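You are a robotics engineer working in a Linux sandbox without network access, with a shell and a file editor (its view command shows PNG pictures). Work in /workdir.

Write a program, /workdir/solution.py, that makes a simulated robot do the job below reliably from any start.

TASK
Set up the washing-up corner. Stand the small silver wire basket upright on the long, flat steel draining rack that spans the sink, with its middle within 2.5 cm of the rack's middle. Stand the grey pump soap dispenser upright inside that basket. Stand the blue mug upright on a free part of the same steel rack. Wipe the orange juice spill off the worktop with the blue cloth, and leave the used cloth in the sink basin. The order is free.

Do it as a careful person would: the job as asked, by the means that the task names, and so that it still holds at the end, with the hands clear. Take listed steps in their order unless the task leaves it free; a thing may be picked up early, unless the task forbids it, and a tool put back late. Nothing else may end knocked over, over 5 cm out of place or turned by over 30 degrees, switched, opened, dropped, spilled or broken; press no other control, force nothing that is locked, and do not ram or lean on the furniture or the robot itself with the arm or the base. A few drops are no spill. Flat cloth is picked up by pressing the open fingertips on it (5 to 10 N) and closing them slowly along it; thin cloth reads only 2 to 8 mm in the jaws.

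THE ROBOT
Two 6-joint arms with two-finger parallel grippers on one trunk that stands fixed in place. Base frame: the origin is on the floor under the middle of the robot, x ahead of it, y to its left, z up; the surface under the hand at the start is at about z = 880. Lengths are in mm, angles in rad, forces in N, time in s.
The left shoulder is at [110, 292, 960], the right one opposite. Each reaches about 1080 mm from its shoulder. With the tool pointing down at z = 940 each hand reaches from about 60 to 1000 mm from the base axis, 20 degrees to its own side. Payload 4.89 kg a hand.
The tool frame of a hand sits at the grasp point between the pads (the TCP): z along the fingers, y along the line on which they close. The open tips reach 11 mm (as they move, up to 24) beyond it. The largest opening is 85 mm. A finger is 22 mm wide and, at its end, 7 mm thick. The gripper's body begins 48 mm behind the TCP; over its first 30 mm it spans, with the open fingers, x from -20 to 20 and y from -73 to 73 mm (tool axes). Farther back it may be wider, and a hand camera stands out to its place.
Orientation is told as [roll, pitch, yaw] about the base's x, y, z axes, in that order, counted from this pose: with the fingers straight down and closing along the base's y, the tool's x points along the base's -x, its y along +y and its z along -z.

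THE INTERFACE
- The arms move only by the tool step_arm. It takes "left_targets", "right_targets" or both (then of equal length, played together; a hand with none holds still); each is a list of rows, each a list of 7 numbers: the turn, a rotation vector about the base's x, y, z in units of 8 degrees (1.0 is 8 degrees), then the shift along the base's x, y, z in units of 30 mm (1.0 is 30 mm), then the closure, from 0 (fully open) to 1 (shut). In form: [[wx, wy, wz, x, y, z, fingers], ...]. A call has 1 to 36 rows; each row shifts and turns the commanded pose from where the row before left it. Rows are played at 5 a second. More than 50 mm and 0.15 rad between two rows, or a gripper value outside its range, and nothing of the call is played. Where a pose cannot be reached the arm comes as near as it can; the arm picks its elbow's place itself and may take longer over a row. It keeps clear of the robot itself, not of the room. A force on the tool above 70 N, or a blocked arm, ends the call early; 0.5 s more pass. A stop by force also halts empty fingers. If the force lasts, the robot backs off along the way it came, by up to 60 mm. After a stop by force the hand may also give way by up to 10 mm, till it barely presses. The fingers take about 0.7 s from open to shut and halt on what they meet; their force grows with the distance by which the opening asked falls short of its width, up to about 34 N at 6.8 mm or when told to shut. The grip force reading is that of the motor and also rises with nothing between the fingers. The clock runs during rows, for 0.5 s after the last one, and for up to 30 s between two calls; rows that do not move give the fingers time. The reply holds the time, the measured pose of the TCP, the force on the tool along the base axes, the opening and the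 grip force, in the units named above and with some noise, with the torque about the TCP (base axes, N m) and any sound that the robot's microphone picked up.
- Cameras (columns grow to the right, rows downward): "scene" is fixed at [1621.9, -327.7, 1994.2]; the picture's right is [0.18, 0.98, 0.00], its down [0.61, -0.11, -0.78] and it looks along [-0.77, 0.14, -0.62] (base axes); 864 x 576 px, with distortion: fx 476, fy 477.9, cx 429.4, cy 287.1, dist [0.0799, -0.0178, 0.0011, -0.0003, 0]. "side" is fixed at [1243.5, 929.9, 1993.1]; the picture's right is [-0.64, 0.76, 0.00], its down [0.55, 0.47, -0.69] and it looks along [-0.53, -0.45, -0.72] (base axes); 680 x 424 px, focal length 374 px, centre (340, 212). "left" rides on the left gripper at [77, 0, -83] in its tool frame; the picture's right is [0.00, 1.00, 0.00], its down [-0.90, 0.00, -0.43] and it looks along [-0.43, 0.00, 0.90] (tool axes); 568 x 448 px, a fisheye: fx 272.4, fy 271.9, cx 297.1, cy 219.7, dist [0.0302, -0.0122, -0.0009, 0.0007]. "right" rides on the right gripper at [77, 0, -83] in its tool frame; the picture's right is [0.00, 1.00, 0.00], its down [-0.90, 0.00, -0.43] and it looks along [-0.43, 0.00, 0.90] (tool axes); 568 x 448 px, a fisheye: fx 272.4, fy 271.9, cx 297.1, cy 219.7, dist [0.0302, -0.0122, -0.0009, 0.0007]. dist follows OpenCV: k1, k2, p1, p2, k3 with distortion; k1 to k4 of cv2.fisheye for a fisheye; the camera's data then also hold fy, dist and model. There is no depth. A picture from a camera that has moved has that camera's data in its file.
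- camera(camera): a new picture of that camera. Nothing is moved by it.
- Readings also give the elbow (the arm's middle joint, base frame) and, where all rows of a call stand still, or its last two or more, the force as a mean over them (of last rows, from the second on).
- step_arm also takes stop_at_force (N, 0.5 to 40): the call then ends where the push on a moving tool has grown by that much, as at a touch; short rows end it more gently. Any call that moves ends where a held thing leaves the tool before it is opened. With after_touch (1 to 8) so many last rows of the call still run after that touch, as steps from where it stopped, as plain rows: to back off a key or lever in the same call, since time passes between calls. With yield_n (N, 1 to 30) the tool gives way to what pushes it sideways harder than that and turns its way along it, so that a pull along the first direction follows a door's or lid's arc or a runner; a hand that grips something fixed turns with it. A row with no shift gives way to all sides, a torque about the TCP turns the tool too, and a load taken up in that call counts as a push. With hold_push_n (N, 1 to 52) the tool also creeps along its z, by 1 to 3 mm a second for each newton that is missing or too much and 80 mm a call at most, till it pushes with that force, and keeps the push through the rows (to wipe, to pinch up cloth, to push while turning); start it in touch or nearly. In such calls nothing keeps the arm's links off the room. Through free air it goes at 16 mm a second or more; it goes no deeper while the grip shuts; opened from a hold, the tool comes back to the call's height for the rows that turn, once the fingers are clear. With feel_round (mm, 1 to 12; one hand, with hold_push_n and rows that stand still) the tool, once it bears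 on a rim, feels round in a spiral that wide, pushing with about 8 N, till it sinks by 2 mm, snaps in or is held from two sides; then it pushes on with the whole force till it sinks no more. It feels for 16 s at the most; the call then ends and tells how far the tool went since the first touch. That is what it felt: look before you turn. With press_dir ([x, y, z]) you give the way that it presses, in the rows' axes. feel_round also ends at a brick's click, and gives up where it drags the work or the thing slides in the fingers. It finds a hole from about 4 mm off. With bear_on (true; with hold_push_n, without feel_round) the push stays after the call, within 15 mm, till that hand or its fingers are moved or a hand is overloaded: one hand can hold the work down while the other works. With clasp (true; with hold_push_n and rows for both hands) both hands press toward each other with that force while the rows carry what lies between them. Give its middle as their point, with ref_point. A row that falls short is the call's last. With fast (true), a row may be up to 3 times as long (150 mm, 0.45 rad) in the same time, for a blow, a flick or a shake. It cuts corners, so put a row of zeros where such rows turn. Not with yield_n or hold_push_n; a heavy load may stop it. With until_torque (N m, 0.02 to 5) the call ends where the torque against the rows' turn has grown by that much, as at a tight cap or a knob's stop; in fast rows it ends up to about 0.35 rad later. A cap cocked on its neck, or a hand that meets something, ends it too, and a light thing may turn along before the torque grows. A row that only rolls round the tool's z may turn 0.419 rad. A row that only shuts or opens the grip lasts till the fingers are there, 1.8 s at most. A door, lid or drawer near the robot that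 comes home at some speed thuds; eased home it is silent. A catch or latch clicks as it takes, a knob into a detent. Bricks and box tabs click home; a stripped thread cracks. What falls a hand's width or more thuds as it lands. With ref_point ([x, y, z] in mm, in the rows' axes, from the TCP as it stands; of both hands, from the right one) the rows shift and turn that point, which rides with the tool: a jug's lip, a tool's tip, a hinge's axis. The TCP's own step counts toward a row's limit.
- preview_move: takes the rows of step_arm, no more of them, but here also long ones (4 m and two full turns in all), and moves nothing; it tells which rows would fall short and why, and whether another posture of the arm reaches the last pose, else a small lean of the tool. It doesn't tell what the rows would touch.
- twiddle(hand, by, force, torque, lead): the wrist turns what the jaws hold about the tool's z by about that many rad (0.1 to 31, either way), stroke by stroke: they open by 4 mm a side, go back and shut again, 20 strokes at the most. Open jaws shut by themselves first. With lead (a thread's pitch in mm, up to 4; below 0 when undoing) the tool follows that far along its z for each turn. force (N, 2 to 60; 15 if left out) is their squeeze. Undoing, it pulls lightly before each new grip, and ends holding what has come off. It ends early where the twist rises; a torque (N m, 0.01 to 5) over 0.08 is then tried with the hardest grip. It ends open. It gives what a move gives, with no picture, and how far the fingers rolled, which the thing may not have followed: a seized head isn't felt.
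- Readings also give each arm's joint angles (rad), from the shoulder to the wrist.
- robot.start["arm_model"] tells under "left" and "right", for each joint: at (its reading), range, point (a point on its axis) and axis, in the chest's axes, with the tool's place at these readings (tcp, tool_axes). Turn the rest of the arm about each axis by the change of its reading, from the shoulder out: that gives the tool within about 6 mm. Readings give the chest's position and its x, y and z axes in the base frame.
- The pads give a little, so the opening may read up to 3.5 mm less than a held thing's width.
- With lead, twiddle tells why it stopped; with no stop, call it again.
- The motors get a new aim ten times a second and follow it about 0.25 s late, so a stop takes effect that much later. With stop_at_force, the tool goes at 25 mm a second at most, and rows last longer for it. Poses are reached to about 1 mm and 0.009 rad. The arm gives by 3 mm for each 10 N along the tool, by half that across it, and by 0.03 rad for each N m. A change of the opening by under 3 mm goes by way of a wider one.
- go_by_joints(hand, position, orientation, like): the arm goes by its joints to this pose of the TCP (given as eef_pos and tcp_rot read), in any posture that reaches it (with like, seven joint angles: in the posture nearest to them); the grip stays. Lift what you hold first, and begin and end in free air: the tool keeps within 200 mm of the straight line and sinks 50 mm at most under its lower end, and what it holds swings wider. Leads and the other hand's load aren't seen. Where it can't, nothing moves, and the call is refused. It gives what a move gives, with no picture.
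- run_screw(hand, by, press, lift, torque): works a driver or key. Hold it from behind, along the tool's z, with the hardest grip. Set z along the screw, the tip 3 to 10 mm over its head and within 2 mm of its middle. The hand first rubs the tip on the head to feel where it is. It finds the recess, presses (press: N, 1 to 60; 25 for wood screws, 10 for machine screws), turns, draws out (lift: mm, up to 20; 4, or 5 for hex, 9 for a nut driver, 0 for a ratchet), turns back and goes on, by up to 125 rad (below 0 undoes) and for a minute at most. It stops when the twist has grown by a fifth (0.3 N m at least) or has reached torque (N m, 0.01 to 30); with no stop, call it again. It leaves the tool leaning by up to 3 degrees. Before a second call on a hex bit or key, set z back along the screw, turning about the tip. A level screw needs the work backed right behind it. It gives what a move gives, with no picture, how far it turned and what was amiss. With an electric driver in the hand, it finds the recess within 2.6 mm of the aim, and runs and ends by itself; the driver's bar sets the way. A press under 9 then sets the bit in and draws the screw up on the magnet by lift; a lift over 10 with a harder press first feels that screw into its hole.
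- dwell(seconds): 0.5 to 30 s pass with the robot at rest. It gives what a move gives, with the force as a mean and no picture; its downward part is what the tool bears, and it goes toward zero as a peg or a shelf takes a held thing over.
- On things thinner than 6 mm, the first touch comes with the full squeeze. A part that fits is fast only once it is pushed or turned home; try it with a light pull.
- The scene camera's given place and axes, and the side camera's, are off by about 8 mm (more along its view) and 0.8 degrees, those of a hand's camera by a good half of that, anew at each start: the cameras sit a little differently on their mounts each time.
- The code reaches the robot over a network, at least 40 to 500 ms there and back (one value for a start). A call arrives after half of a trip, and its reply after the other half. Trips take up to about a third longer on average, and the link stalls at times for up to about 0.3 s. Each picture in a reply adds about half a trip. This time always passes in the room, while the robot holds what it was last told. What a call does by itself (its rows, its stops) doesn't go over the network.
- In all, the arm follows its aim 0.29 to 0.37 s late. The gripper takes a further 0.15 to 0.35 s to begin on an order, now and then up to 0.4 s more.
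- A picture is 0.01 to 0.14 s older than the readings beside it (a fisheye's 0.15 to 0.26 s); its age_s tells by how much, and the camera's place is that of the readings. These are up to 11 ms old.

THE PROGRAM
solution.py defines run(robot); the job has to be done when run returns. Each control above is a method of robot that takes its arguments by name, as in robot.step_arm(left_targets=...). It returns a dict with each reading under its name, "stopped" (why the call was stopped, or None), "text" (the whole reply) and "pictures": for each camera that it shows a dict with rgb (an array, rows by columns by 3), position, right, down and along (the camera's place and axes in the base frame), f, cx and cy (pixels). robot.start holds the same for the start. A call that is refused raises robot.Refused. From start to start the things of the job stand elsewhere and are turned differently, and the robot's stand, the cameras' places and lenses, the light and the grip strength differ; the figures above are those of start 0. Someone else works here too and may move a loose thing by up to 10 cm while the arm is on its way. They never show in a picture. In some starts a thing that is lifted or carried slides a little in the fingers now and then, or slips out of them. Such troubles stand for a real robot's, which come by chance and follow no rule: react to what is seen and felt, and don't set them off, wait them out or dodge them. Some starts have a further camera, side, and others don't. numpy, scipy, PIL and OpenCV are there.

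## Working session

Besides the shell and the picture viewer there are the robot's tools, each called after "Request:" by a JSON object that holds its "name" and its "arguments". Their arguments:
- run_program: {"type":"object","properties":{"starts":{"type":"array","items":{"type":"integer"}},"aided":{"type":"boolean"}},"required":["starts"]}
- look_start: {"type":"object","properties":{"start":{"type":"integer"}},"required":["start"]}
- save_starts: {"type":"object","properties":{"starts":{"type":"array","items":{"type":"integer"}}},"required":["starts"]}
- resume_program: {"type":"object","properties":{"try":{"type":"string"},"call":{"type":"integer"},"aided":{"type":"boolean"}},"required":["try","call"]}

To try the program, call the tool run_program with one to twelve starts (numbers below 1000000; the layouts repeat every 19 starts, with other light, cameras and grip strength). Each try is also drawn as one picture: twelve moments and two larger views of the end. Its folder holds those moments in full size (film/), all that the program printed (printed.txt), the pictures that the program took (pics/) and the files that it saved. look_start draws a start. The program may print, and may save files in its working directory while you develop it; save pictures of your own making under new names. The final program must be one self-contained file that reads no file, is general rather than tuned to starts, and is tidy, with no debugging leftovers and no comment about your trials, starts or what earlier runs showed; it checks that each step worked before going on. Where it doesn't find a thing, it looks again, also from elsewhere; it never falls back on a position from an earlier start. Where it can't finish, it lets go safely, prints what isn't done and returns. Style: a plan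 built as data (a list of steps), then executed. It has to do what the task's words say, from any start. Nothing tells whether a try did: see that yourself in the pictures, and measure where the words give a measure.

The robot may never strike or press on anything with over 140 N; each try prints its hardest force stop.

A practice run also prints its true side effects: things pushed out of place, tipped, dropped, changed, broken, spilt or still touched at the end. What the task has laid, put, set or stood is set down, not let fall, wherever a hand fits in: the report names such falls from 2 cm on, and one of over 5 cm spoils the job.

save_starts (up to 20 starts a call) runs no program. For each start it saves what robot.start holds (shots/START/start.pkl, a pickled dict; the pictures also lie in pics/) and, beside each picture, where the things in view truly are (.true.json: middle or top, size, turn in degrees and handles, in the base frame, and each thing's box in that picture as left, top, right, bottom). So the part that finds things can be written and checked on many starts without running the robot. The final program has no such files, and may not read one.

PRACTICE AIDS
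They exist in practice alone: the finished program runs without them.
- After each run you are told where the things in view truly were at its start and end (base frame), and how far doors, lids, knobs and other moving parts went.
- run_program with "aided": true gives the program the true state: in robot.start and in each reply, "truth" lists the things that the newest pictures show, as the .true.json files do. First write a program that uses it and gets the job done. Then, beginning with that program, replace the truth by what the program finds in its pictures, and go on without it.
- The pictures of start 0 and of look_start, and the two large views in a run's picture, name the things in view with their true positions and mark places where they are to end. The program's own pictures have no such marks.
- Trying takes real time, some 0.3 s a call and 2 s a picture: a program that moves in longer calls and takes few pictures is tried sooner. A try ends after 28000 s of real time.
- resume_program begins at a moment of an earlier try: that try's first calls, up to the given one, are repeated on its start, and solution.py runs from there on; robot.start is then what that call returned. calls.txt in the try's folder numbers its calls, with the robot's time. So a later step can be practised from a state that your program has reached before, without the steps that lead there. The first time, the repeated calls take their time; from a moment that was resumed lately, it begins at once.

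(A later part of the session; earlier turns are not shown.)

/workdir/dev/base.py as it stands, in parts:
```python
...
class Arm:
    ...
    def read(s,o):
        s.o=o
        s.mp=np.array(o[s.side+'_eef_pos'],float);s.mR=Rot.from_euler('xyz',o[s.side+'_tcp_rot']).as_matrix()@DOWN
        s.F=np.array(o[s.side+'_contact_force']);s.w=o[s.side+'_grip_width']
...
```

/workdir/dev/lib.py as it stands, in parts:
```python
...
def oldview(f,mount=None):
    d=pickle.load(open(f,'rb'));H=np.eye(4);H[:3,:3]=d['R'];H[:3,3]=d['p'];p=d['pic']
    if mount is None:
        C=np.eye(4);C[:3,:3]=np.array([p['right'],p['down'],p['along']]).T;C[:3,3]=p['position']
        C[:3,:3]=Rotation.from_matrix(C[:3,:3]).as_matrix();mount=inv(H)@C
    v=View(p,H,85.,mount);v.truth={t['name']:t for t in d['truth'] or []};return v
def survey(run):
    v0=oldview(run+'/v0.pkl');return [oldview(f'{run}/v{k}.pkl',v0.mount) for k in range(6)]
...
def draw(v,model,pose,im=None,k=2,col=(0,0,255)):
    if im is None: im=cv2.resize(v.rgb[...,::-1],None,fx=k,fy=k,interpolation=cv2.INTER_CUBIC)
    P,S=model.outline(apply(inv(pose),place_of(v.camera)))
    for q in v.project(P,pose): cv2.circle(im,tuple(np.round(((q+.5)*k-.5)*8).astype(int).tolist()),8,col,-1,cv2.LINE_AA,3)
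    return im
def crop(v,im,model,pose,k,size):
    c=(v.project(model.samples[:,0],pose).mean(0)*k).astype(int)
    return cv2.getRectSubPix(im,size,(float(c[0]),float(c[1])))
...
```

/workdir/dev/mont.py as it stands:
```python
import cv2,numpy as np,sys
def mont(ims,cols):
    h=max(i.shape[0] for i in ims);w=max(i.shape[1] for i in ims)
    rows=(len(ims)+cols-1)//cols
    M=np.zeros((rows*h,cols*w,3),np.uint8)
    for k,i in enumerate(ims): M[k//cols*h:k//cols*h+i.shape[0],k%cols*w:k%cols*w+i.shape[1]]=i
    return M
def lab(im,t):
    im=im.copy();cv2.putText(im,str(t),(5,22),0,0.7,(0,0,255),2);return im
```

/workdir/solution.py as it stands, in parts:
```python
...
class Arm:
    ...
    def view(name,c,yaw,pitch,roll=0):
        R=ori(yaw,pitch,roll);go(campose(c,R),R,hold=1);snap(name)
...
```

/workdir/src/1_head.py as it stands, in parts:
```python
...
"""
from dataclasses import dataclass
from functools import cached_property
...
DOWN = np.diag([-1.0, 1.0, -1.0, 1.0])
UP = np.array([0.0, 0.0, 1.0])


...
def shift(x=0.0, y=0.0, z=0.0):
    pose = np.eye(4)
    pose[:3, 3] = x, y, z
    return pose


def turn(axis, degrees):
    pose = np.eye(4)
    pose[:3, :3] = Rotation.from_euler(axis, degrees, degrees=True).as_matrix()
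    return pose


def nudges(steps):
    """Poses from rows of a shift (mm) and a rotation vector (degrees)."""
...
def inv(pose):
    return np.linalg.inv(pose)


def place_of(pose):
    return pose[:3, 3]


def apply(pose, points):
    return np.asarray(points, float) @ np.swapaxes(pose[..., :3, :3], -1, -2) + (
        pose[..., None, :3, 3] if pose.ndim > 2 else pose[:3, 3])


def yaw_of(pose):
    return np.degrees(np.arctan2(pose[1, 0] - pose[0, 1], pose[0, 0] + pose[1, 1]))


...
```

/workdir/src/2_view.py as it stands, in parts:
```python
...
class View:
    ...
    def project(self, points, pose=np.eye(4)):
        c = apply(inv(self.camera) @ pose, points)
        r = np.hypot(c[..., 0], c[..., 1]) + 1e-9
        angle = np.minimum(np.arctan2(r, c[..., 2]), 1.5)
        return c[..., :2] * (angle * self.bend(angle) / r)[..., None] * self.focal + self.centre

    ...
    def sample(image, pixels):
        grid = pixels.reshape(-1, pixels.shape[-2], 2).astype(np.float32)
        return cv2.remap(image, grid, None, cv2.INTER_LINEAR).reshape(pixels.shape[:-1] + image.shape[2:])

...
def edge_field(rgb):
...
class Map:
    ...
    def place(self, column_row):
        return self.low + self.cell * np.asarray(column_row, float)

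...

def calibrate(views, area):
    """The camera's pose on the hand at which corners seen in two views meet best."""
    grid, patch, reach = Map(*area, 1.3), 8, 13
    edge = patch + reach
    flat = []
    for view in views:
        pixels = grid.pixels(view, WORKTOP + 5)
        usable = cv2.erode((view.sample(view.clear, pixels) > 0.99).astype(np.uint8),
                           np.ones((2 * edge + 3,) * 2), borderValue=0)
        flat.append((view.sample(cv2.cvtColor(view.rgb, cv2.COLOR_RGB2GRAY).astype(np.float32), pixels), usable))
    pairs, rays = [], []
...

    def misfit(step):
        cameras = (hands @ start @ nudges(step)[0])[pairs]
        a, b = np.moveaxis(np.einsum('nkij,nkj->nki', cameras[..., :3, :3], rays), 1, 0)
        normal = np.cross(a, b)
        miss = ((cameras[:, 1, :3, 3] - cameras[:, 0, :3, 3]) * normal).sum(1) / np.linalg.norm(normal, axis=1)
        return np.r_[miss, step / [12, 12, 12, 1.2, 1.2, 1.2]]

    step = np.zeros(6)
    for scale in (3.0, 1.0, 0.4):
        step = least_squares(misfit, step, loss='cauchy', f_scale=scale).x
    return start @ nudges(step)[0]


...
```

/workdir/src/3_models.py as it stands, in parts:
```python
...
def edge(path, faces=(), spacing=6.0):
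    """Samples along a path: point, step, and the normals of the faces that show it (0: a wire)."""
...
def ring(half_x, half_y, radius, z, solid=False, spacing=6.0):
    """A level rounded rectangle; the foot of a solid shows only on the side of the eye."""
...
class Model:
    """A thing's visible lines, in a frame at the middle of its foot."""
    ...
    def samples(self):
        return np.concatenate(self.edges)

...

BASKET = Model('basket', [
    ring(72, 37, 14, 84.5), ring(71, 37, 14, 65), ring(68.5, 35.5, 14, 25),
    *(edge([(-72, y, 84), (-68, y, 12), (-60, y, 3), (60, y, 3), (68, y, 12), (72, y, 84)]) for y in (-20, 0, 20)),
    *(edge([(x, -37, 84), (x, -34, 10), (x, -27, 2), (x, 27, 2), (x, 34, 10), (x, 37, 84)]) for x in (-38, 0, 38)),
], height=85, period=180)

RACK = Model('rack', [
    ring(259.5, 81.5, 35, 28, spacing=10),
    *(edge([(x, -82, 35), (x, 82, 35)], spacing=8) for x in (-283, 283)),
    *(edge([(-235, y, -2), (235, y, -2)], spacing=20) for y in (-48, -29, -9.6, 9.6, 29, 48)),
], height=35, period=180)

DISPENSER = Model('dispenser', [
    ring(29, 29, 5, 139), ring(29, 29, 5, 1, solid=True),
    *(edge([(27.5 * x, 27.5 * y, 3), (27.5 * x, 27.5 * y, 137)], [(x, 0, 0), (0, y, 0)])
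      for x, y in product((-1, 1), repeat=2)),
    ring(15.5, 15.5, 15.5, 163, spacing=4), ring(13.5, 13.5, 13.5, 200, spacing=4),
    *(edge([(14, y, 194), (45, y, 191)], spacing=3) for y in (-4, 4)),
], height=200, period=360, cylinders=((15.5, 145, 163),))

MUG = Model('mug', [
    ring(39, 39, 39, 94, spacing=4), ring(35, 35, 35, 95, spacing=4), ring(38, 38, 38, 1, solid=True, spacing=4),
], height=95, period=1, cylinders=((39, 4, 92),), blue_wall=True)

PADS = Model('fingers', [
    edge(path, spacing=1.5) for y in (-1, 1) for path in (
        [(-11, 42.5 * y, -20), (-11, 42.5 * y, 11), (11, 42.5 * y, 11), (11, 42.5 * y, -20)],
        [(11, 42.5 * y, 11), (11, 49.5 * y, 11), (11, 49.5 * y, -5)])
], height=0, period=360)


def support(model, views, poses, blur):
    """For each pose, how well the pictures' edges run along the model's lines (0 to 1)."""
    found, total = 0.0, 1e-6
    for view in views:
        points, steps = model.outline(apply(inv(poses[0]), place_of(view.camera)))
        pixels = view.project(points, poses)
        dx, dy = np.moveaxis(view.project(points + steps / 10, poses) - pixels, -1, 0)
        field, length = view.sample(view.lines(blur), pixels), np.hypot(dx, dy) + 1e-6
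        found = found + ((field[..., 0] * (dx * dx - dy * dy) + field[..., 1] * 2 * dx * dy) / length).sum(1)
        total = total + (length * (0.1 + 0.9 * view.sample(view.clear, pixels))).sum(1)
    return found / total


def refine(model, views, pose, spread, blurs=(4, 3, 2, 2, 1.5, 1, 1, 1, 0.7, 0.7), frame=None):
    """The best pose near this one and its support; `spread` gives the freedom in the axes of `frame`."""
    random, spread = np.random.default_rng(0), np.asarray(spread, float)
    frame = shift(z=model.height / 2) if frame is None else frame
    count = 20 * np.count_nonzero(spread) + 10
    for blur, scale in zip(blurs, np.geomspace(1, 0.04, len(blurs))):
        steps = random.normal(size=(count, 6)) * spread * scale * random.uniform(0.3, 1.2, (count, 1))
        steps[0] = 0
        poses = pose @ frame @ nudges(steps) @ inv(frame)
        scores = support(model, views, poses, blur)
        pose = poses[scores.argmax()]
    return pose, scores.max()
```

View /workdir/v/a.png

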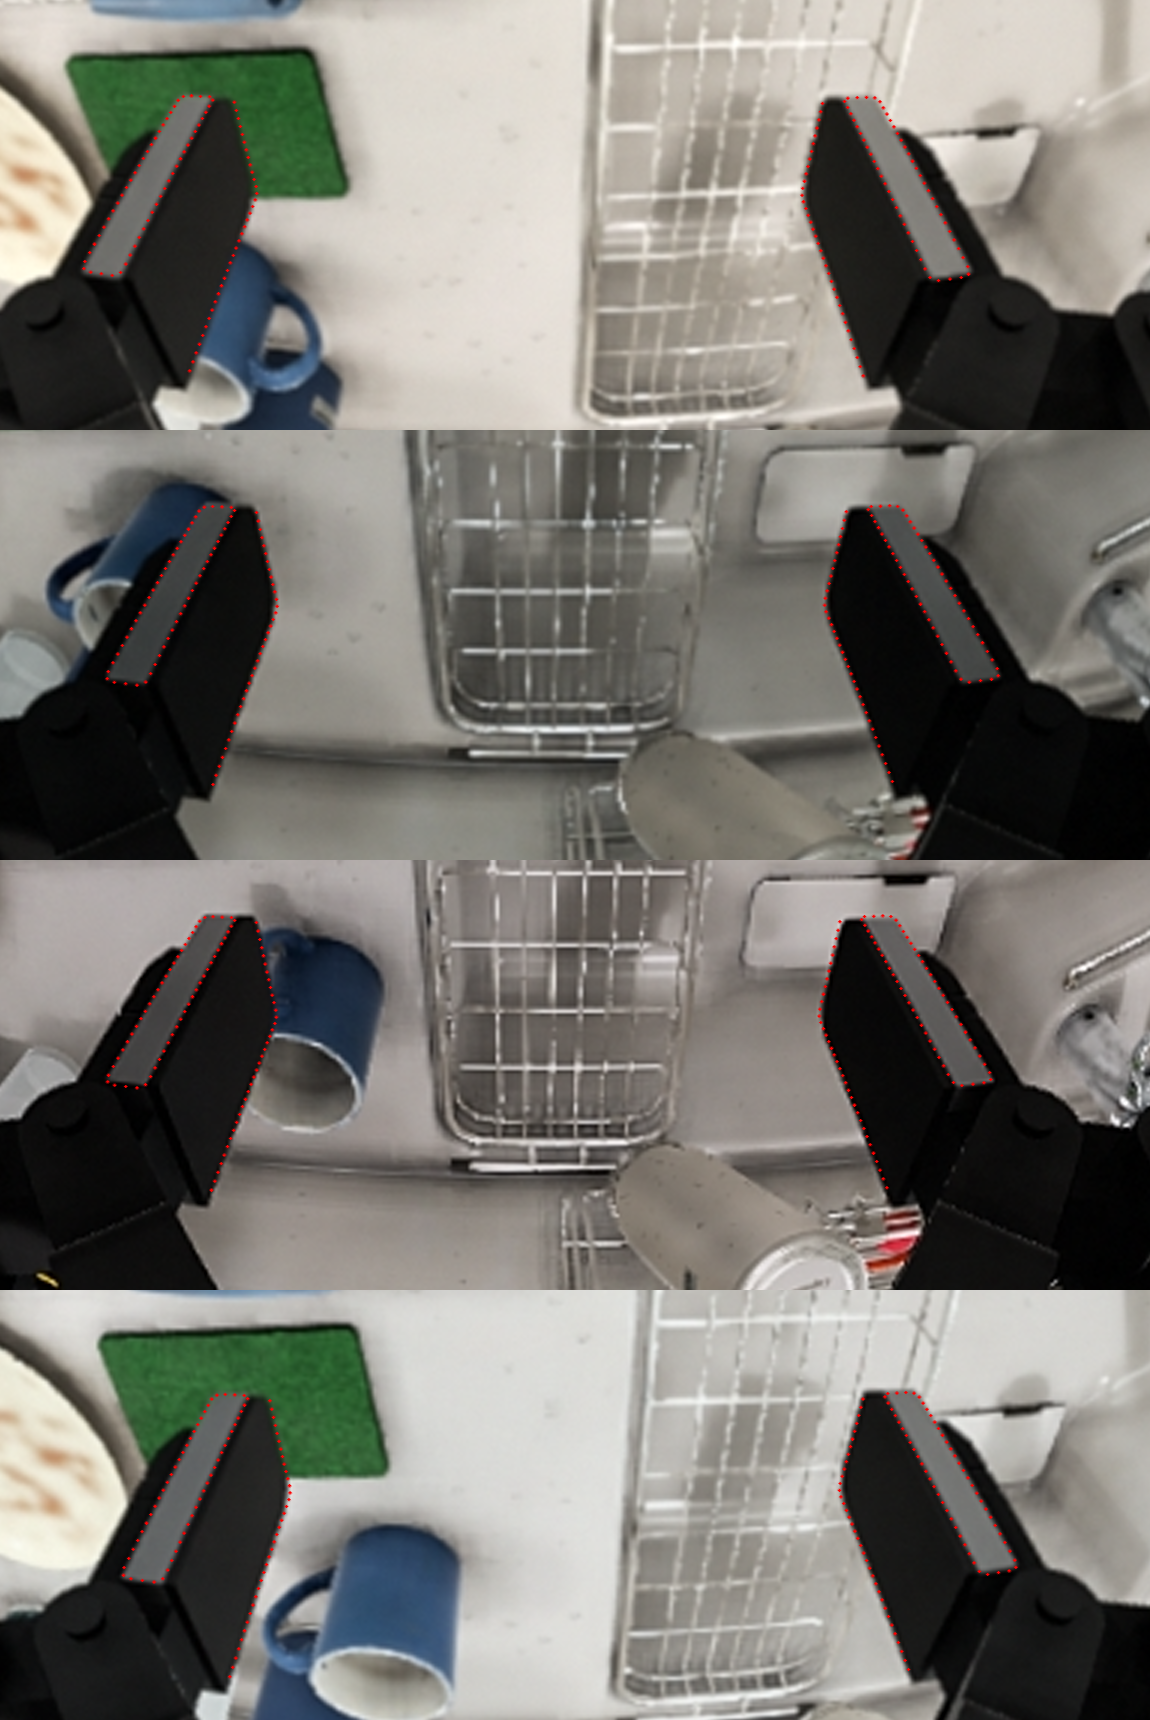

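```bash
cd /workdir && python - <<'E'
s=open('src/2_view.py').read()
i=s.index('def calibrate(');cal=s[i:];open('src/2_view.py','w').write(s[:i].rstrip()+'\n')
m=open('src/3_models.py').read()
a=m.index("PADS = Model");b=m.index("def support")
m=m[:a]+'''PADS = Model('open fingers', [
    edge(np.multiply(path, (1, side, 1)), spacing=1.5) for side in (-1, 1) for path in (
        [(-9.4, 42.5, -24.5), (-9.4, 42.5, 11), (9.4, 42.5, 11)],
        [(9.4, 45.5, 11), (9.4, 51, 11), (9.4, 51, -24.5), (9.4, 45.5, -24.5), (9.4, 45.5, 11)])
], height=0, period=360)


'''+m[b:]
open('src/3_models.py','w').write(m)
cal=cal.replace('''def calibrate(views, area):
    """The camera's pose on the hand at which corners seen in two views meet best."""
''','''def mount_by_fingers(view):
    """The camera's pose on the hand, shifted till the open fingers show where they are."""
    unmasked = copy(view)
    unmasked.clear, unmasked.fields = np.ones(view.rgb.shape[:2], np.float32), {}
    fits = [refine(PADS, [unmasked], view.hand @ shift(*offset), (4, 4, 4, 0, 0, 0), (6, 4, 3) + BLURS[2:])
            for offset in product((-4, 4), repeat=3)]
    pose, score = max(fits, key=lambda fit: fit[1])
    return inv(pose) @ view.camera if score > 0.5 else view.mount


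def mount_by_corners(views, area):
    """The camera's pose on the hand, turned about the fingers till corners seen in two views meet."""
''')
cal=cal.replace('''    def misfit(step):
        cameras = (hands @ start @ nudges(step)[0])[pairs]''','''    def turned(angles):
        return nudges([0, 0, 0, *angles])[0] @ start

    def misfit(angles):
        cameras = (hands @ turned(angles))[pairs]''')
cal=cal.replace("np.r_[miss, step / [12, 12, 12, 1.2, 1.2, 1.2]]","np.r_[miss, angles]")
cal=cal.replace('''    step = np.zeros(6)
    for scale in (3.0, 1.0, 0.4):
        step = least_squares(misfit, step, loss='cauchy', f_scale=scale).x
    return start @ nudges(step)[0]''','''    angles = np.zeros(3)
    for scale in (3.0, 1.0, 0.4):
        angles = least_squares(misfit, angles, loss='cauchy', f_scale=scale).x
    return turned(angles)''')
open('src/4_calib.py','w').write('\n\n# ---------------------------------------------------------------- camera calibration\n\n'+cal)
m=open('src/3_models.py').read()
m=m.replace("blurs=(4, 3, 2, 2, 1.5, 1, 1, 1, 0.7, 0.7)","blurs=BLURS")
open('src/3_models.py','w').write(m)
h=open('src/1_head.py').read()
h=h.replace("from dataclasses","from copy import copy\nfrom dataclasses").replace("UP = np.array([0.0, 0.0, 1.0])","UP = np.array([0.0, 0.0, 1.0])\nBLURS = (4, 3, 2, 2, 1.5, 1, 1, 1, 0.7, 0.7)")
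open('src/1_head.py','w').write(h)
E
cat >> dev/lib.py <<'E'
AREA=((250,-350),(1000,700))
def truepose(T,model):
    if model.name=='rack':
        t=T.get('wire draining rack');return None if t is None else shift(*t['top'])@turn('z',t['yaw']+90)
    if model.name=='basket':
        t=T.get('wire sponge basket');return None if t is None else shift(*t['top'])@turn('z',t['yaw'])@shift(-35,0,-4)
    if model.name=='dispenser':
        t=T.get('soap dispenser');return None if t is None else shift(*t['centre'])@turn('z',t['yaw']-90)@shift(0,0,-79)
    t=T.get('mug');return None if t is None else shift(*t['centre'])@turn('z',t['yaw'])@shift(-19,0,-47)
def calsurvey(run):
    V=survey(run);m=mount_by_fingers(V[0])
    for v in V:v.mount=m
    m2=mount_by_corners(V,AREA)
    V=[oldview(f'{run}/v{k}.pkl',m2) for k in range(6)]
    return V
E
cat > dev/t7.py <<'E'
from lib import *
ims=[]
for s in (2,15,12,3,9):
    run=f'runs/005_start{s}';t=time.time();V=calsurvey(run);m=V[0].mount;pickle.dump(m,open(run+'/mount.pk','wb'))
    print(s,place_of(m),round(time.time()-t,1))
    T={}
    for v in V:T.update(v.truth)
    for M in (RACK,BASKET,DISPENSER,MUG):
        p0=truepose(T,M);t=time.time()
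        p,sc=refine(M,V,p0,(3,3,0,0,0,0 if M is MUG else 2))
        p2,sc2=refine(M,V,p,(2,2,3,0,0,0 if M is MUG else 1))
        print('   ',M.name,place_of(p)-place_of(p0),round(yaw_of(p)-yaw_of(p0),1),round(sc,2),place_of(p2)-place_of(p0),round(sc2,2),[round(float(support(M,[v],p[None],.7)[0]),2) for v in V],round(time.time()-t,1))
        if s in (9,12):
          for v in ([V[1],V[0]] if M is RACK else [V[3],V[4]] if M is not MUG else [V[2],V[3]]):
            k=2 if M is RACK else 3
            ims.append(crop(v,draw(v,M,p,k=k),M,p,k,(420,420)))
cv2.imwrite('v/a.png',mont(ims,4))
E
python dev/t7.py
```

```text
2 [ 73.9  -1.4 -83.6] 0.9
    rack [-1.   0.6  0. ] -0.1 0.35 [ 1.1  1.6 -3.1] 0.35 [0.41, 0.44, 0.29, 0.04, 0.18, 0.23] 1.3
    basket [-1.   0.4  0. ] -0.6 0.27 [-0.3  0.3 -2.4] 0.27 [0.18, 0.24, 0.24, 0.3, 0.29, 0.34] 0.6
    dispenser [0.6 0.8 0. ] 0.3 0.38 [ 0.   0.3 -2.6] 0.4 [0.35, 0.42, 0.43, 0.45, 0.33, 0.3] 0.2
    mug [-1.9 -0.7  0. ] 0.0 0.53 [-1.3 -0.6 -1.3] 0.53 [0.53, 0.5, 0.55, 0.57, 0.56, 0.0] 0.2
15 [ 77.3   3.4 -78.4] 0.9
    rack [-2.3  0.2  0. ] 0.2 0.26 [-1.1  0.8 -2. ] 0.26 [0.32, 0.3, 0.22, 0.06, 0.23, 0.15] 1.3
    basket [-2.5 -0.1  0. ] 0.1 0.2 [-2.5 -0.2 -1.8] 0.2 [0.18, 0.21, 0.22, 0.24, 0.19, 0.16] 0.5
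    dispenser [0.7 0.5 0. ] 359.9 0.37 [-0.2  0.3 -3.1] 0.39 [0.4, 0.44, 0.42, 0.38, 0.36, 0.26] 0.2
    mug [-2.  -1.3  0. ] 0.0 0.49 [ 0.3 -0.8 -4.8] 0.5 [0.0, 0.47, 0.53, 0.51, 0.51, 0.0] 0.2
12 [ 75.3  -1.9 -83.2] 0.8
    rack [ 1.3 -0.5  0. ] 0.1 0.3 [-0.1  0.1 -1.4] 0.29 [0.35, 0.4, 0.25, 0.04, 0.19, 0.16] 1.2
    basket [-2.9  1.5  0. ] 0.1 0.23 [-2.5  0.9  2.3] 0.24 [0.14, 0.19, 0.19, 0.3, 0.26, 0.3] 0.5
    dispenser [0.2 0.8 0. ] 0.2 0.37 [-0.4  0.3 -2.8] 0.39 [0.33, 0.4, 0.43, 0.43, 0.34, 0.27] 0.2
    mug [-3.3 -1.4  0. ] 0.0 0.53 [-2.3 -1.3 -2.5] 0.53 [0.56, 0.5, 0.54, 0.55, 0.54, 0.0] 0.2
3 [ 76.4  -1.2 -86.4] 0.7
    rack [2.2 0.9 0. ] 0.1 0.3 [ 1.9  1.5 -2.6] 0.3 [0.31, 0.37, 0.29, 0.05, 0.24, 0.18] 1.2
    basket [-3.   0.1  0. ] 0.0 0.26 [-2.7  0.1  0.8] 0.26 [0.21, 0.22, 0.23, 0.32, 0.28, 0.3] 0.5
    dispenser [-0.1  0.4  0. ] 359.8 0.34 [-0.3  0.1 -3.5] 0.36 [0.35, 0.28, 0.36, 0.45, 0.33, 0.27] 0.2
    mug [-1.6  0.2  0. ] 0.0 0.49 [-1.   0.2 -1.3] 0.49 [0.46, 0.45, 0.59, 0.4, 0.5, 0.0] 0.2
9 [ 79.3  -3.5 -77.6] 0.8
    rack [-3.7  0.2  0. ] 0.1 0.28 [-0.2  1.1 -3.4] 0.27 [0.33, 0.33, 0.25, 0.02, 0.15, 0.18] 1.3
    basket [-0.8  1.   0. ] -1.3 0.23 [-1.1  0.8 -1. ] 0.23 [0.19, 0.26, 0.29, 0.25, 0.19, 0.21] 0.5
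    dispenser [0.7 1.4 0. ] 0.3 0.35 [-0.3  0.4 -3.3] 0.37 [0.41, 0.43, 0.43, 0.42, 0.32, 0.18] 0.2
    mug [-1.7 -1.5  0. ] 0.0 0.5 [ 0.1 -1.2 -3.8] 0.51 [0.35, 0.45, 0.54, 0.56, 0.53, 0.0] 0.2
```

View /workdir/v/a.png

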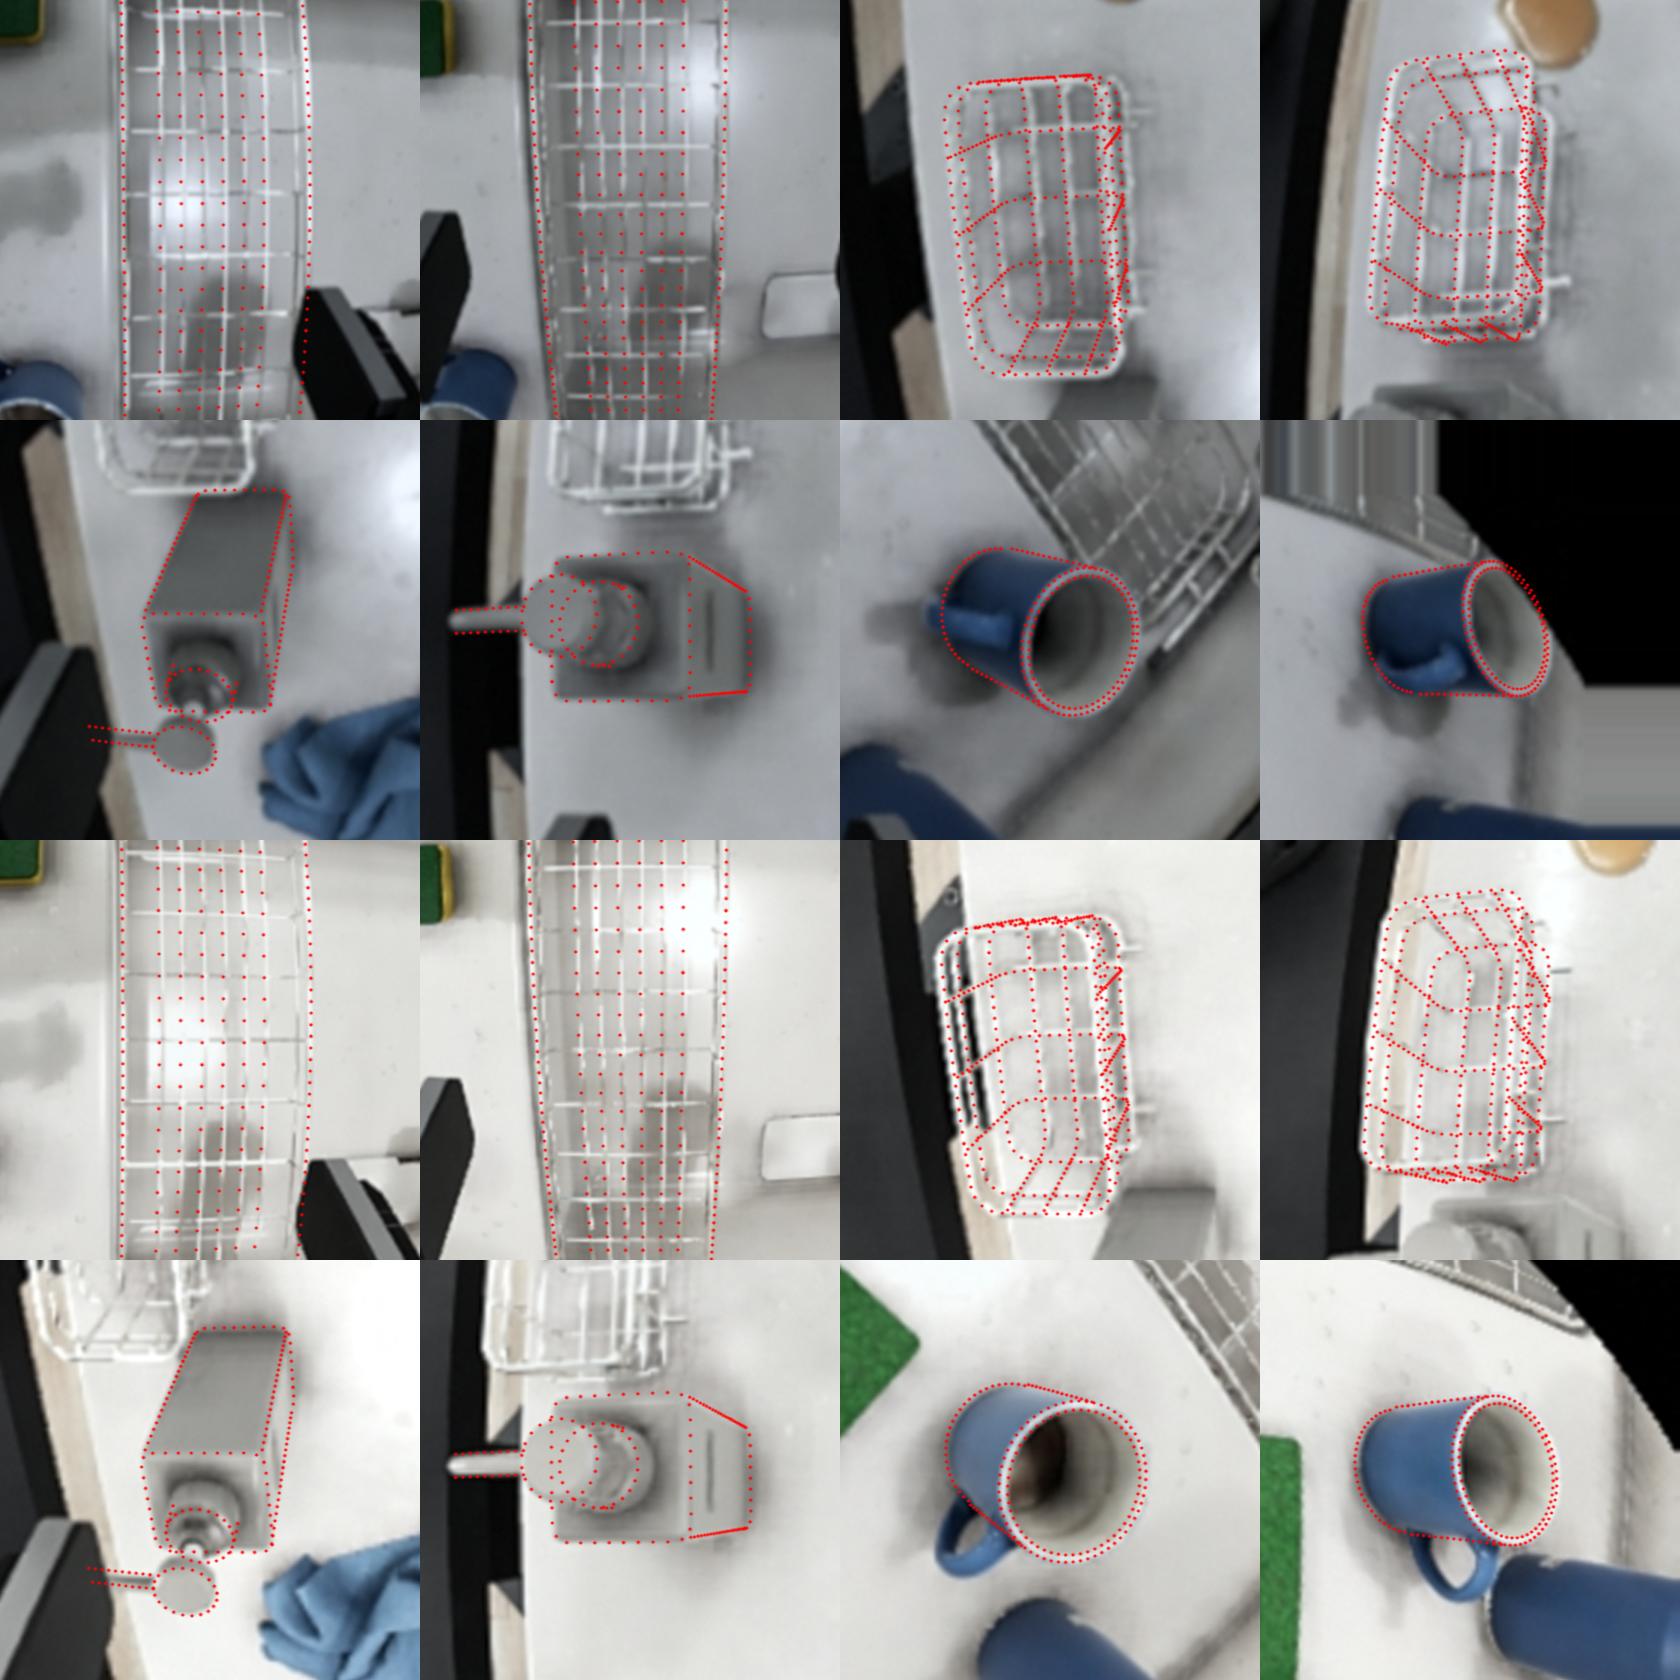

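```bash
cd /workdir && cat > dev/t8.py <<'E'
from lib import *
S=(2,15,12,3,9)
OPEN=dict(b0=38,b1=38)
def get(s,n):
    run=f'runs/005_start{s}';f=f'{run}/{n}.pkl'
    if not os.path.exists(f):return None
    v=oldview(f,pickle.load(open(run+'/mount.pk','rb')));v.opening=OPEN.get(n,85);v.m0=v.mount;return v
def basket(p):
    return Model('basket',[ring(p['tx'],p['ty'],p['tr'],p['tz']),ring(p['mx'],p['my'],p['tr'],p['mz']),ring(p['lx'],p['ly'],p['tr'],p['lz']),
    *(edge([(-p['ux'],y,82),(-p['ux2'],y,p['kz']),(-p['fx'],y,p['fz']),(p['fx'],y,p['fz']),(p['ux2'],y,p['kz']),(p['ux'],y,82)]) for y in (-p['wy'],0,p['wy'])),
    *(edge([(x,-p['uy'],82),(x,-p['uy2'],p['kz']),(x,-p['fy'],p['fz2']),(x,p['fy'],p['fz2']),(x,p['uy2'],p['kz']),(x,p['uy'],82)]) for x in (-p['wx'],0,p['wx']))],85,180)
PB=dict(tx=72,ty=37,tr=14,tz=84.5,mx=71,my=37,mz=65,lx=68.5,ly=35.5,lz=25,ux=72,ux2=68,kz=11,fx=60,fz=3,wy=20,uy=37,uy2=34,fy=27,fz2=2,wx=38)
def disp(p):
    return Model('dispenser',[ring(p['h'],p['h'],p['r'],p['tz']),ring(p['bh'],p['bh'],p['r'],p['bz'],solid=True),
    *(edge([(p['e']*x,p['e']*y,3),(p['e']*x,p['e']*y,135)],[(x,0,0),(0,y,0)]) for x,y in product((-1,1),repeat=2)),
    ring(p['cr'],p['cr'],p['cr'],p['cz'],spacing=4),ring(p['hr'],p['hr'],p['hr'],p['hz'],spacing=4),
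    *(edge([(14,y,p['nz']),(44,y,p['nz2'])],spacing=3) for y in (-p['ny'],p['ny']))],200,360,((p['cr'],145,163),))
PD=dict(h=29,r=5,tz=139,bh=29,bz=1,e=27.5,cr=15.5,cz=163,hr=13.5,hz=200,nz=194,nz2=191,ny=4)
def mug(p):
    return Model('mug',[ring(p['o'],p['o'],p['o'],p['oz'],spacing=4),ring(p['i'],p['i'],p['i'],p['iz'],spacing=4),ring(p['b'],p['b'],p['b'],p['bz'],solid=True,spacing=4)],95,1,((p['c'],4,92),))
PM=dict(o=39,oz=94,i=35,iz=95,b=38,bz=1,c=39)
def rack(p):
    return Model('rack',[ring(p['x'],p['y'],p['r'],p['z'],spacing=10),*(edge([(x,-80,p['bz']),(x,80,p['bz'])],spacing=8) for x in (-p['bx'],p['bx'])),
    *(edge([(-225,y*p['dy'],p['fz']),(225,y*p['dy'],p['fz'])],spacing=20) for y in np.arange(-2.5,3))],35,180)
PR=dict(x=259.5,y=81.5,r=35,z=28,bx=283,bz=35,dy=19.2,fz=-2)
sets=[(basket,PB,'v2 v3 v4 v5 b0 b1 b5 b6'),(disp,PD,'v2 v3 v4 v5 d0 d1 b0'),(mug,PM,'v1 v2 v3 m0 m1 m2 m6'),(rack,PR,'v0 v1 v2 b0 b5 b6 m0')]
data=[]
for f,p,names in sets:
    D=[]
    for s in S:
        for n in names.split():
            v=get(s,n)
            if v is None:continue
            P=truepose(v.truth,f(p))
            if P is not None and not (f is disp and v.truth['soap dispenser']['tilt']>2):D.append((v,P))
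    data.append(D)
def score(k):
    M=sets[k][0](sets[k][1]);return np.mean([support(M,[v],P[None],.8)[0] for v,P in data[k]])
off=np.zeros(3)
def setoff():
    for D in data:
        for v,P in D:v.mount=shift(*off)@v.m0
for it in range(3):
    for ax in range(3):
        b=off[ax];sc=[];c=np.arange(-3,3.1,.5)
        for d in c:
            off[ax]=b+d;setoff();sc.append(sum(score(k) for k in range(4)))
        off[ax]=b+c[np.argmax(sc)];setoff()
    print('off',off)
    for k,(f,p,_) in enumerate(sets):
        for n in p:
            b=p[n];c=np.arange(-3,3.1,.5)*(.2 if n=='dy' else 1);sc=[]
            for d in c:p[n]=b+d;sc.append(score(k))
            p[n]=round(float(b+c[np.argmax(sc)]),1)
        print(round(score(k),3),p)
E
python dev/t8.py
```

```text
off [-1.  0. -1.]
0.302 {'tx': 72.5, 'ty': 38.5, 'tr': 15.0, 'tz': 87.5, 'mx': 69.5, 'my': 38.0, 'mz': 67.5, 'lx': 67.0, 'ly': 35.0, 'lz': 25.0, 'ux': 69.0, 'ux2': 65.0, 'kz': 14.0, 'fx': 57.5, 'fz': 0.0, 'wy': 19.5, 'uy': 34.5, 'uy2': 33.0, 'fy': 27.5, 'fz2': 1.5, 'wx': 38.5}
0.416 {'h': 28.5, 'r': 4.0, 'tz': 138.0, 'bh': 28.0, 'bz': -2.0, 'e': 28.0, 'cr': 15.5, 'cz': 160.0, 'hr': 12.5, 'hz': 200.0, 'nz': 197.0, 'nz2': 192.0, 'ny': 3.0}
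0.533 {'o': 36.0, 'oz': 94.0, 'i': 35.5, 'iz': 94.0, 'b': 37.0, 'bz': -1.5, 'c': 36.0}
0.319 {'x': 257.5, 'y': 83.5, 'r': 35.0, 'z': 27.0, 'bx': 284.5, 'bz': 35.5, 'dy': 19.2, 'fz': 1.0}
off [-0.5  0.  -1.5]
0.304 {'tx': 72.5, 'ty': 38.5, 'tr': 15.0, 'tz': 87.5, 'mx': 69.5, 'my': 38.0, 'mz': 66.5, 'lx': 67.5, 'ly': 35.0, 'lz': 25.0, 'ux': 70.0, 'ux2': 64.0, 'kz': 17.0, 'fx': 54.5, 'fz': -2.5, 'wy': 19.5, 'uy': 35.5, 'uy2': 33.0, 'fy': 27.5, 'fz2': 1.0, 'wx': 39.0}
0.421 {'h': 28.5, 'r': 4.0, 'tz': 138.0, 'bh': 27.5, 'bz': -4.0, 'e': 28.0, 'cr': 16.0, 'cz': 160.0, 'hr': 13.0, 'hz': 200.0, 'nz': 198.5, 'nz2': 191.5, 'ny': 3.0}
0.545 {'o': 35.5, 'oz': 93.5, 'i': 35.5, 'iz': 93.5, 'b': 37.0, 'bz': -1.5, 'c': 35.0}
0.321 {'x': 257.5, 'y': 83.5, 'r': 35.5, 'z': 28.0, 'bx': 282.5, 'bz': 37.5, 'dy': 19.1, 'fz': 1.5}
off [-0.5  0.  -1.5]
0.304 {'tx': 72.5, 'ty': 38.5, 'tr': 15.0, 'tz': 87.5, 'mx': 69.0, 'my': 38.0, 'mz': 66.5, 'lx': 67.5, 'ly': 35.0, 'lz': 25.0, 'ux': 70.0, 'ux2': 64.0, 'kz': 18.5, 'fx': 53.5, 'fz': -1.0, 'wy': 19.5, 'uy': 35.5, 'uy2': 33.0, 'fy': 27.0, 'fz2': 1.0, 'wx': 39.0}
0.421 {'h': 28.5, 'r': 4.0, 'tz': 138.0, 'bh': 27.5, 'bz': -4.0, 'e': 28.0, 'cr': 16.0, 'cz': 160.0, 'hr': 13.0, 'hz': 200.0, 'nz': 198.5, 'nz2': 191.5, 'ny': 3.0}
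0.545 {'o': 35.5, 'oz': 93.5, 'i': 35.5, 'iz': 93.5, 'b': 37.0, 'bz': -1.5, 'c': 35.0}
0.322 {'x': 257.0, 'y': 83.5, 'r': 35.5, 'z': 28.0, 'bx': 281.5, 'bz': 38.5, 'dy': 19.1, 'fz': 1.5}
```

```bash
cd /workdir && python - <<'E'
m=open('src/3_models.py').read()
a=m.index("BASKET = Model");b=m.index("def support")
m=m[:a]+'''BASKET = Model('basket', [
    ring(72.5, 38.5, 15, 87), ring(70, 38, 15, 66.5), ring(67.5, 35, 15, 25),
    *(edge([(-70, y, 82), (-65, y, 14), (-57, y, 1), (57, y, 1), (65, y, 14), (70, y, 82)]) for y in (-19.5, 0, 19.5)),
    *(edge([(x, -36, 82), (x, -33, 14), (x, -27, 1), (x, 27, 1), (x, 33, 14), (x, 36, 82)]) for x in (-39, 0, 39)),
], height=87, period=180)

RACK = Model('rack', [
    ring(257.5, 83.5, 35, 28, spacing=10),
    *(edge([(x, -80, 36), (x, 80, 36)], spacing=8) for x in (-283, 283)),
    *(edge([(-225, y, 1), (225, y, 1)], spacing=20) for y in 19.1 * np.arange(-2.5, 3)),
], height=36, period=180)

DISPENSER = Model('dispenser', [
    ring(28.5, 28.5, 4, 138), ring(28, 28, 4, -1, solid=True),
    *(edge([(28 * x, 28 * y, 3), (28 * x, 28 * y, 135)], [(x, 0, 0), (0, y, 0)]) for x, y in product((-1, 1), repeat=2)),
    ring(16, 16, 16, 160, spacing=4), ring(13, 13, 13, 200, spacing=4),
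    *(edge([(14, y, 197), (44, y, 192)], spacing=3) for y in (-3, 3)),
], height=200, period=360, cylinders=((16, 145, 160),))

MUG = Model('mug', [
    ring(37.5, 37.5, 37.5, 94, spacing=4), ring(35, 35, 35, 94, spacing=4), ring(37, 37, 37, 0, solid=True, spacing=4),
], height=95, period=1, cylinders=((36.5, 4, 92),), blue_wall=True)

PADS = Model('open fingers', [
    edge(np.multiply(path, (1, side, 1)), spacing=1.5) for side in (-1, 1) for path in (
        [(-9.9, 42.5, -26), (-9.9, 42.5, 9.5), (8.9, 42.5, 9.5)],
        [(8.9, 45.5, 9.5), (8.9, 51, 9.5), (8.9, 51, -26), (8.9, 45.5, -26), (8.9, 45.5, 9.5)])
], height=0, period=360)


'''+m[b:]
m+='''

def candidates(model, views, area, rest, count):
    """The poses, `rest` turned and shifted over the area, at which the model's level lines match best."""
    margin = np.abs(apply(rest, model.samples[:, 0])[:, :2]).max() + 10
    fine = Map(np.subtract(area[0], margin), np.add(area[1], margin), 2.0)
    grid = Map(fine.low, np.add(area[1], margin), 4.0)
    points, steps = apply(rest, model.samples[:, 0]), model.samples[:, 1] @ rest[:3, :3].T
    level = np.abs(steps[:, 2]) < 0.2 * np.linalg.norm(steps, axis=1)
    layers = np.round((points[:, 2] - rest[2, 3]) / 14)
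    slices = []
    for layer in np.unique(layers[level]):
        chosen = level & (layers == layer)
        field, seen = 0.0, 0.0
        for view in views:
            pixels = fine.pixels(view, points[chosen, 2].mean())
            clear = view.sample(view.clear, pixels)[..., None]
            field, seen = field + edge_field(view.sample(view.rgb, pixels)) * clear, seen + clear
        field = cv2.GaussianBlur(field / np.maximum(seen, min(2, len(views))), (0, 0), 1.5)[::2, ::2]
        slices.append((field, points[chosen] @ (1, 1j, 0), steps[chosen] @ (1, 1j, 0)))
    size = int(1.5 * margin / grid.cell)
    yaws = np.arange(0, model.period, min(10, 500 / margin))
    scores = np.zeros((len(yaws),) + grid.x.shape, np.float32)
    for (k, yaw), (field, spots, ways) in product(enumerate(yaws), slices):
        spin = np.exp(1j * np.radians(yaw))
        kernel, cells = np.zeros((2 * size + 1,) * 2, np.complex64), np.round(spots * spin / grid.cell) + size * (1 + 1j)
        np.add.at(kernel, (cells.imag.astype(int), cells.real.astype(int)), (ways * spin) ** 2 / np.abs(ways))
        for channel, part in enumerate((kernel.real, kernel.imag)):
            scores[k] += cv2.filter2D(field[..., channel], -1, part, borderType=cv2.BORDER_CONSTANT)
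    inside = (grid.x >= area[0][0]) & (grid.x <= area[1][0]) & (grid.y >= area[0][1]) & (grid.y <= area[1][1])
    scores *= inside
    peaks = np.argwhere((scores == ndimage.maximum_filter(scores, (3, 5, 5), mode='wrap')) & (scores > 0))
    peaks = peaks[np.argsort(-scores[tuple(peaks.T)])[:count]]
    return [shift(*grid.place((u, v))) @ turn('z', yaws[k]) @ rest for k, v, u in peaks]


def blueness(views, pose, points):
    """The mean share of blue at these points of a thing, over the views that see them."""
    pixels = [view.project(points, pose) for view in views]
    blue = sum(view.sample(view.blue, at) for view, at in zip(views, pixels)).sum(-1)
    return blue / (sum(view.sample(view.clear, at) for view, at in zip(views, pixels)).sum(-1) + 1)
'''
open('src/3_models.py','w').write(m)
E
cat > dev/t9.py <<'E'
from lib import *
for s in (2,15,12,3,9):
    run=f'runs/005_start{s}';V=calsurvey(run);m=V[0].mount;pickle.dump(m,open(run+'/mount.pk','wb'))
    T={}
    for v in V:T.update(v.truth)
    print(s)
    for M in (RACK,BASKET,DISPENSER,MUG):
        p0=truepose(T,M);t=time.time()
        C=candidates(M,V,((250,-350),(1020,750)),shift(z=849 if M is RACK else 880),12);t1=time.time()-t
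        F=[refine(M,V,c,(4,4,0,0,0,0 if M is MUG else 1 if M is RACK else 4),(3,2,1.5,1,.7)) for c in C]
        print('  ',M.name,round(t1,1),round(time.time()-t,1),' '.join(f'{np.linalg.norm(place_of(p)-place_of(p0)):.0f}/{(yaw_of(p)-yaw_of(p0)+90)%M.period-90 if M is not MUG else 0:.0f}:{sc:.2f}' for p,sc in F))
E
python dev/t9.py
```

```text
2
   rack 6.6 8.2 1/-0:0.35 24/-0:0.30 2/0:0.34 36/-0:0.23 54/-0:0.21 26/0:0.32 44/-0:0.20 69/-0:0.24 53/0:0.22 60/-0:0.20 46/-3:0.19 34/6:0.18
   basket 2.0 3.3 0/-0:0.28 416/-89:0.14 543/5:0.15 23/-2:0.15 11/8:0.15 562/20:0.13 470/-52:0.10 547/88:0.12 250/-1:0.11 260/0:0.13 426/0:0.10 232/-0:0.13
   dispenser 2.6 3.2 0/-1:0.42 0/270:0.37 0/89:0.37 0/180:0.35 496/90:0.14 670/91:0.08 405/-3:0.04 496/268:0.12 559/15:0.23 626/266:0.12 598/93:0.08 547/183:0.10
   mug 0.5 0.9 2/0:0.57 282/0:0.34 169/0:0.31 370/0:0.21 593/0:0.14 620/0:0.16 396/0:0.18 566/0:0.17 425/0:0.12 553/0:0.12 280/0:0.12 611/0:0.15
15
   rack 6.1 7.6 1/0:0.25 16/0:0.23 29/0:0.22 35/0:0.17 53/0:0.16 12/-4:0.16 47/-3:0.16 56/-0:0.16 53/0:0.17 40/0:0.17 43/3:0.15 27/7:0.15
   basket 1.9 3.0 1/-0:0.22 287/-1:0.13 259/-0:0.13 565/5:0.12 584/18:0.12 724/0:0.08 413/-87:0.11 349/-22:0.11 346/-22:0.11 310/-17:0.09 283/-21:0.08 297/3:0.10
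   dispenser 2.3 2.9 0/-0:0.41 0/270:0.36 0/89:0.35 0/180:0.33 399/-0:0.05 716/89:0.01 557/14:0.25 557/198:0.25 713/264:0.03 555/31:0.24 399/268:0.03 397/88:0.04
   mug 0.4 0.8 2/0:0.54 131/0:0.32 233/0:0.25 503/0:0.19 242/0:0.14 76/0:0.15 260/0:0.18 308/0:0.19 534/0:0.16 317/0:0.18 260/0:0.12 395/0:0.12
12
   rack 5.6 7.1 1/0:0.30 29/0:0.28 35/-0:0.20 37/0:0.20 861/-88:0.15 47/0:0.19 39/0:0.19 744/-3:0.22 862/87:0.16 885/87:0.16 720/-2:0.21 733/1:0.21
   basket 1.8 2.9 2/1:0.25 564/18:0.12 416/-89:0.13 539/5:0.14 29/-1:0.15 251/-1:0.12 233/-1:0.12 546/27:0.12 273/2:0.11 323/-14:0.09 424/-1:0.09 518/-47:0.10
   dispenser 2.5 3.1 0/-1:0.40 0/269:0.36 0/89:0.35 0/179:0.34 548/180:0.11 496/90:0.13 549/87:0.11 568/75:0.09 497/-90:0.13 496/180:0.12 506/-74:0.10 454/-8:0.07
   mug 0.4 0.9 4/0:0.55 259/0:0.32 144/0:0.31 356/0:0.22 381/0:0.19 608/0:0.19 376/0:0.15 336/0:0.13 482/0:0.12 605/0:0.13 632/0:0.14 76/0:0.15
3
   rack 6.6 8.2 3/0:0.30 15/0:0.28 16/-0:0.27 727/-1:0.24 741/-6:0.22 743/-4:0.22 728/-1:0.23 741/-8:0.22 723/-0:0.21 767/-5:0.21 733/-8:0.20 740/-7:0.22
   basket 1.9 3.1 2/0:0.27 549/5:0.17 223/-2:0.13 534/-1:0.13 572/-90:0.08 560/-90:0.09 561/-89:0.09 258/2:0.12 38/1:0.15 592/15:0.14 548/-64:0.09 512/11:0.09
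   dispenser 2.3 2.8 0/-0:0.39 0/270:0.36 0/89:0.34 0/180:0.35 366/1:0.12 400/184:0.05 398/6:0.06 524/178:0.08 563/-7:0.09 401/269:0.04 351/174:0.05 349/-11:0.05
   mug 0.4 0.8 2/0:0.53 128/0:0.34 602/0:0.21 341/0:0.25 341/0:0.15 532/0:0.17 365/0:0.21 555/0:0.16 333/0:0.19 128/0:0.16 524/0:0.14 492/0:0.10
9
   rack 6.0 7.6 0/0:0.29 26/0:0.24 35/0:0.20 53/0:0.19 39/0:0.18 49/-0:0.20 58/-0:0.18 55/0:0.17 45/0:0.17 68/0:0.19 76/-0:0.15 61/0:0.17
   basket 2.0 3.3 1/-1:0.25 278/-1:0.11 295/-0:0.13 569/5:0.13 598/17:0.12 522/88:0.09 354/-22:0.11 434/-90:0.11 580/20:0.11 745/7:0.07 315/-15:0.09 291/-20:0.07
   dispenser 2.5 3.0 0/-1:0.39 0/270:0.34 0/89:0.34 1/179:0.32 397/-5:0.06 714/85:0.03 396/86:0.04 397/266:0.04 494/88:0.12 396/172:0.04 556/199:0.23 713/264:0.02
   mug 0.5 0.9 2/0:0.55 133/0:0.29 233/0:0.26 309/0:0.21 503/0:0.19 262/0:0.13 536/0:0.15 394/0:0.13 324/0:0.20 333/0:0.17 347/0:0.12 237/0:0.16
```

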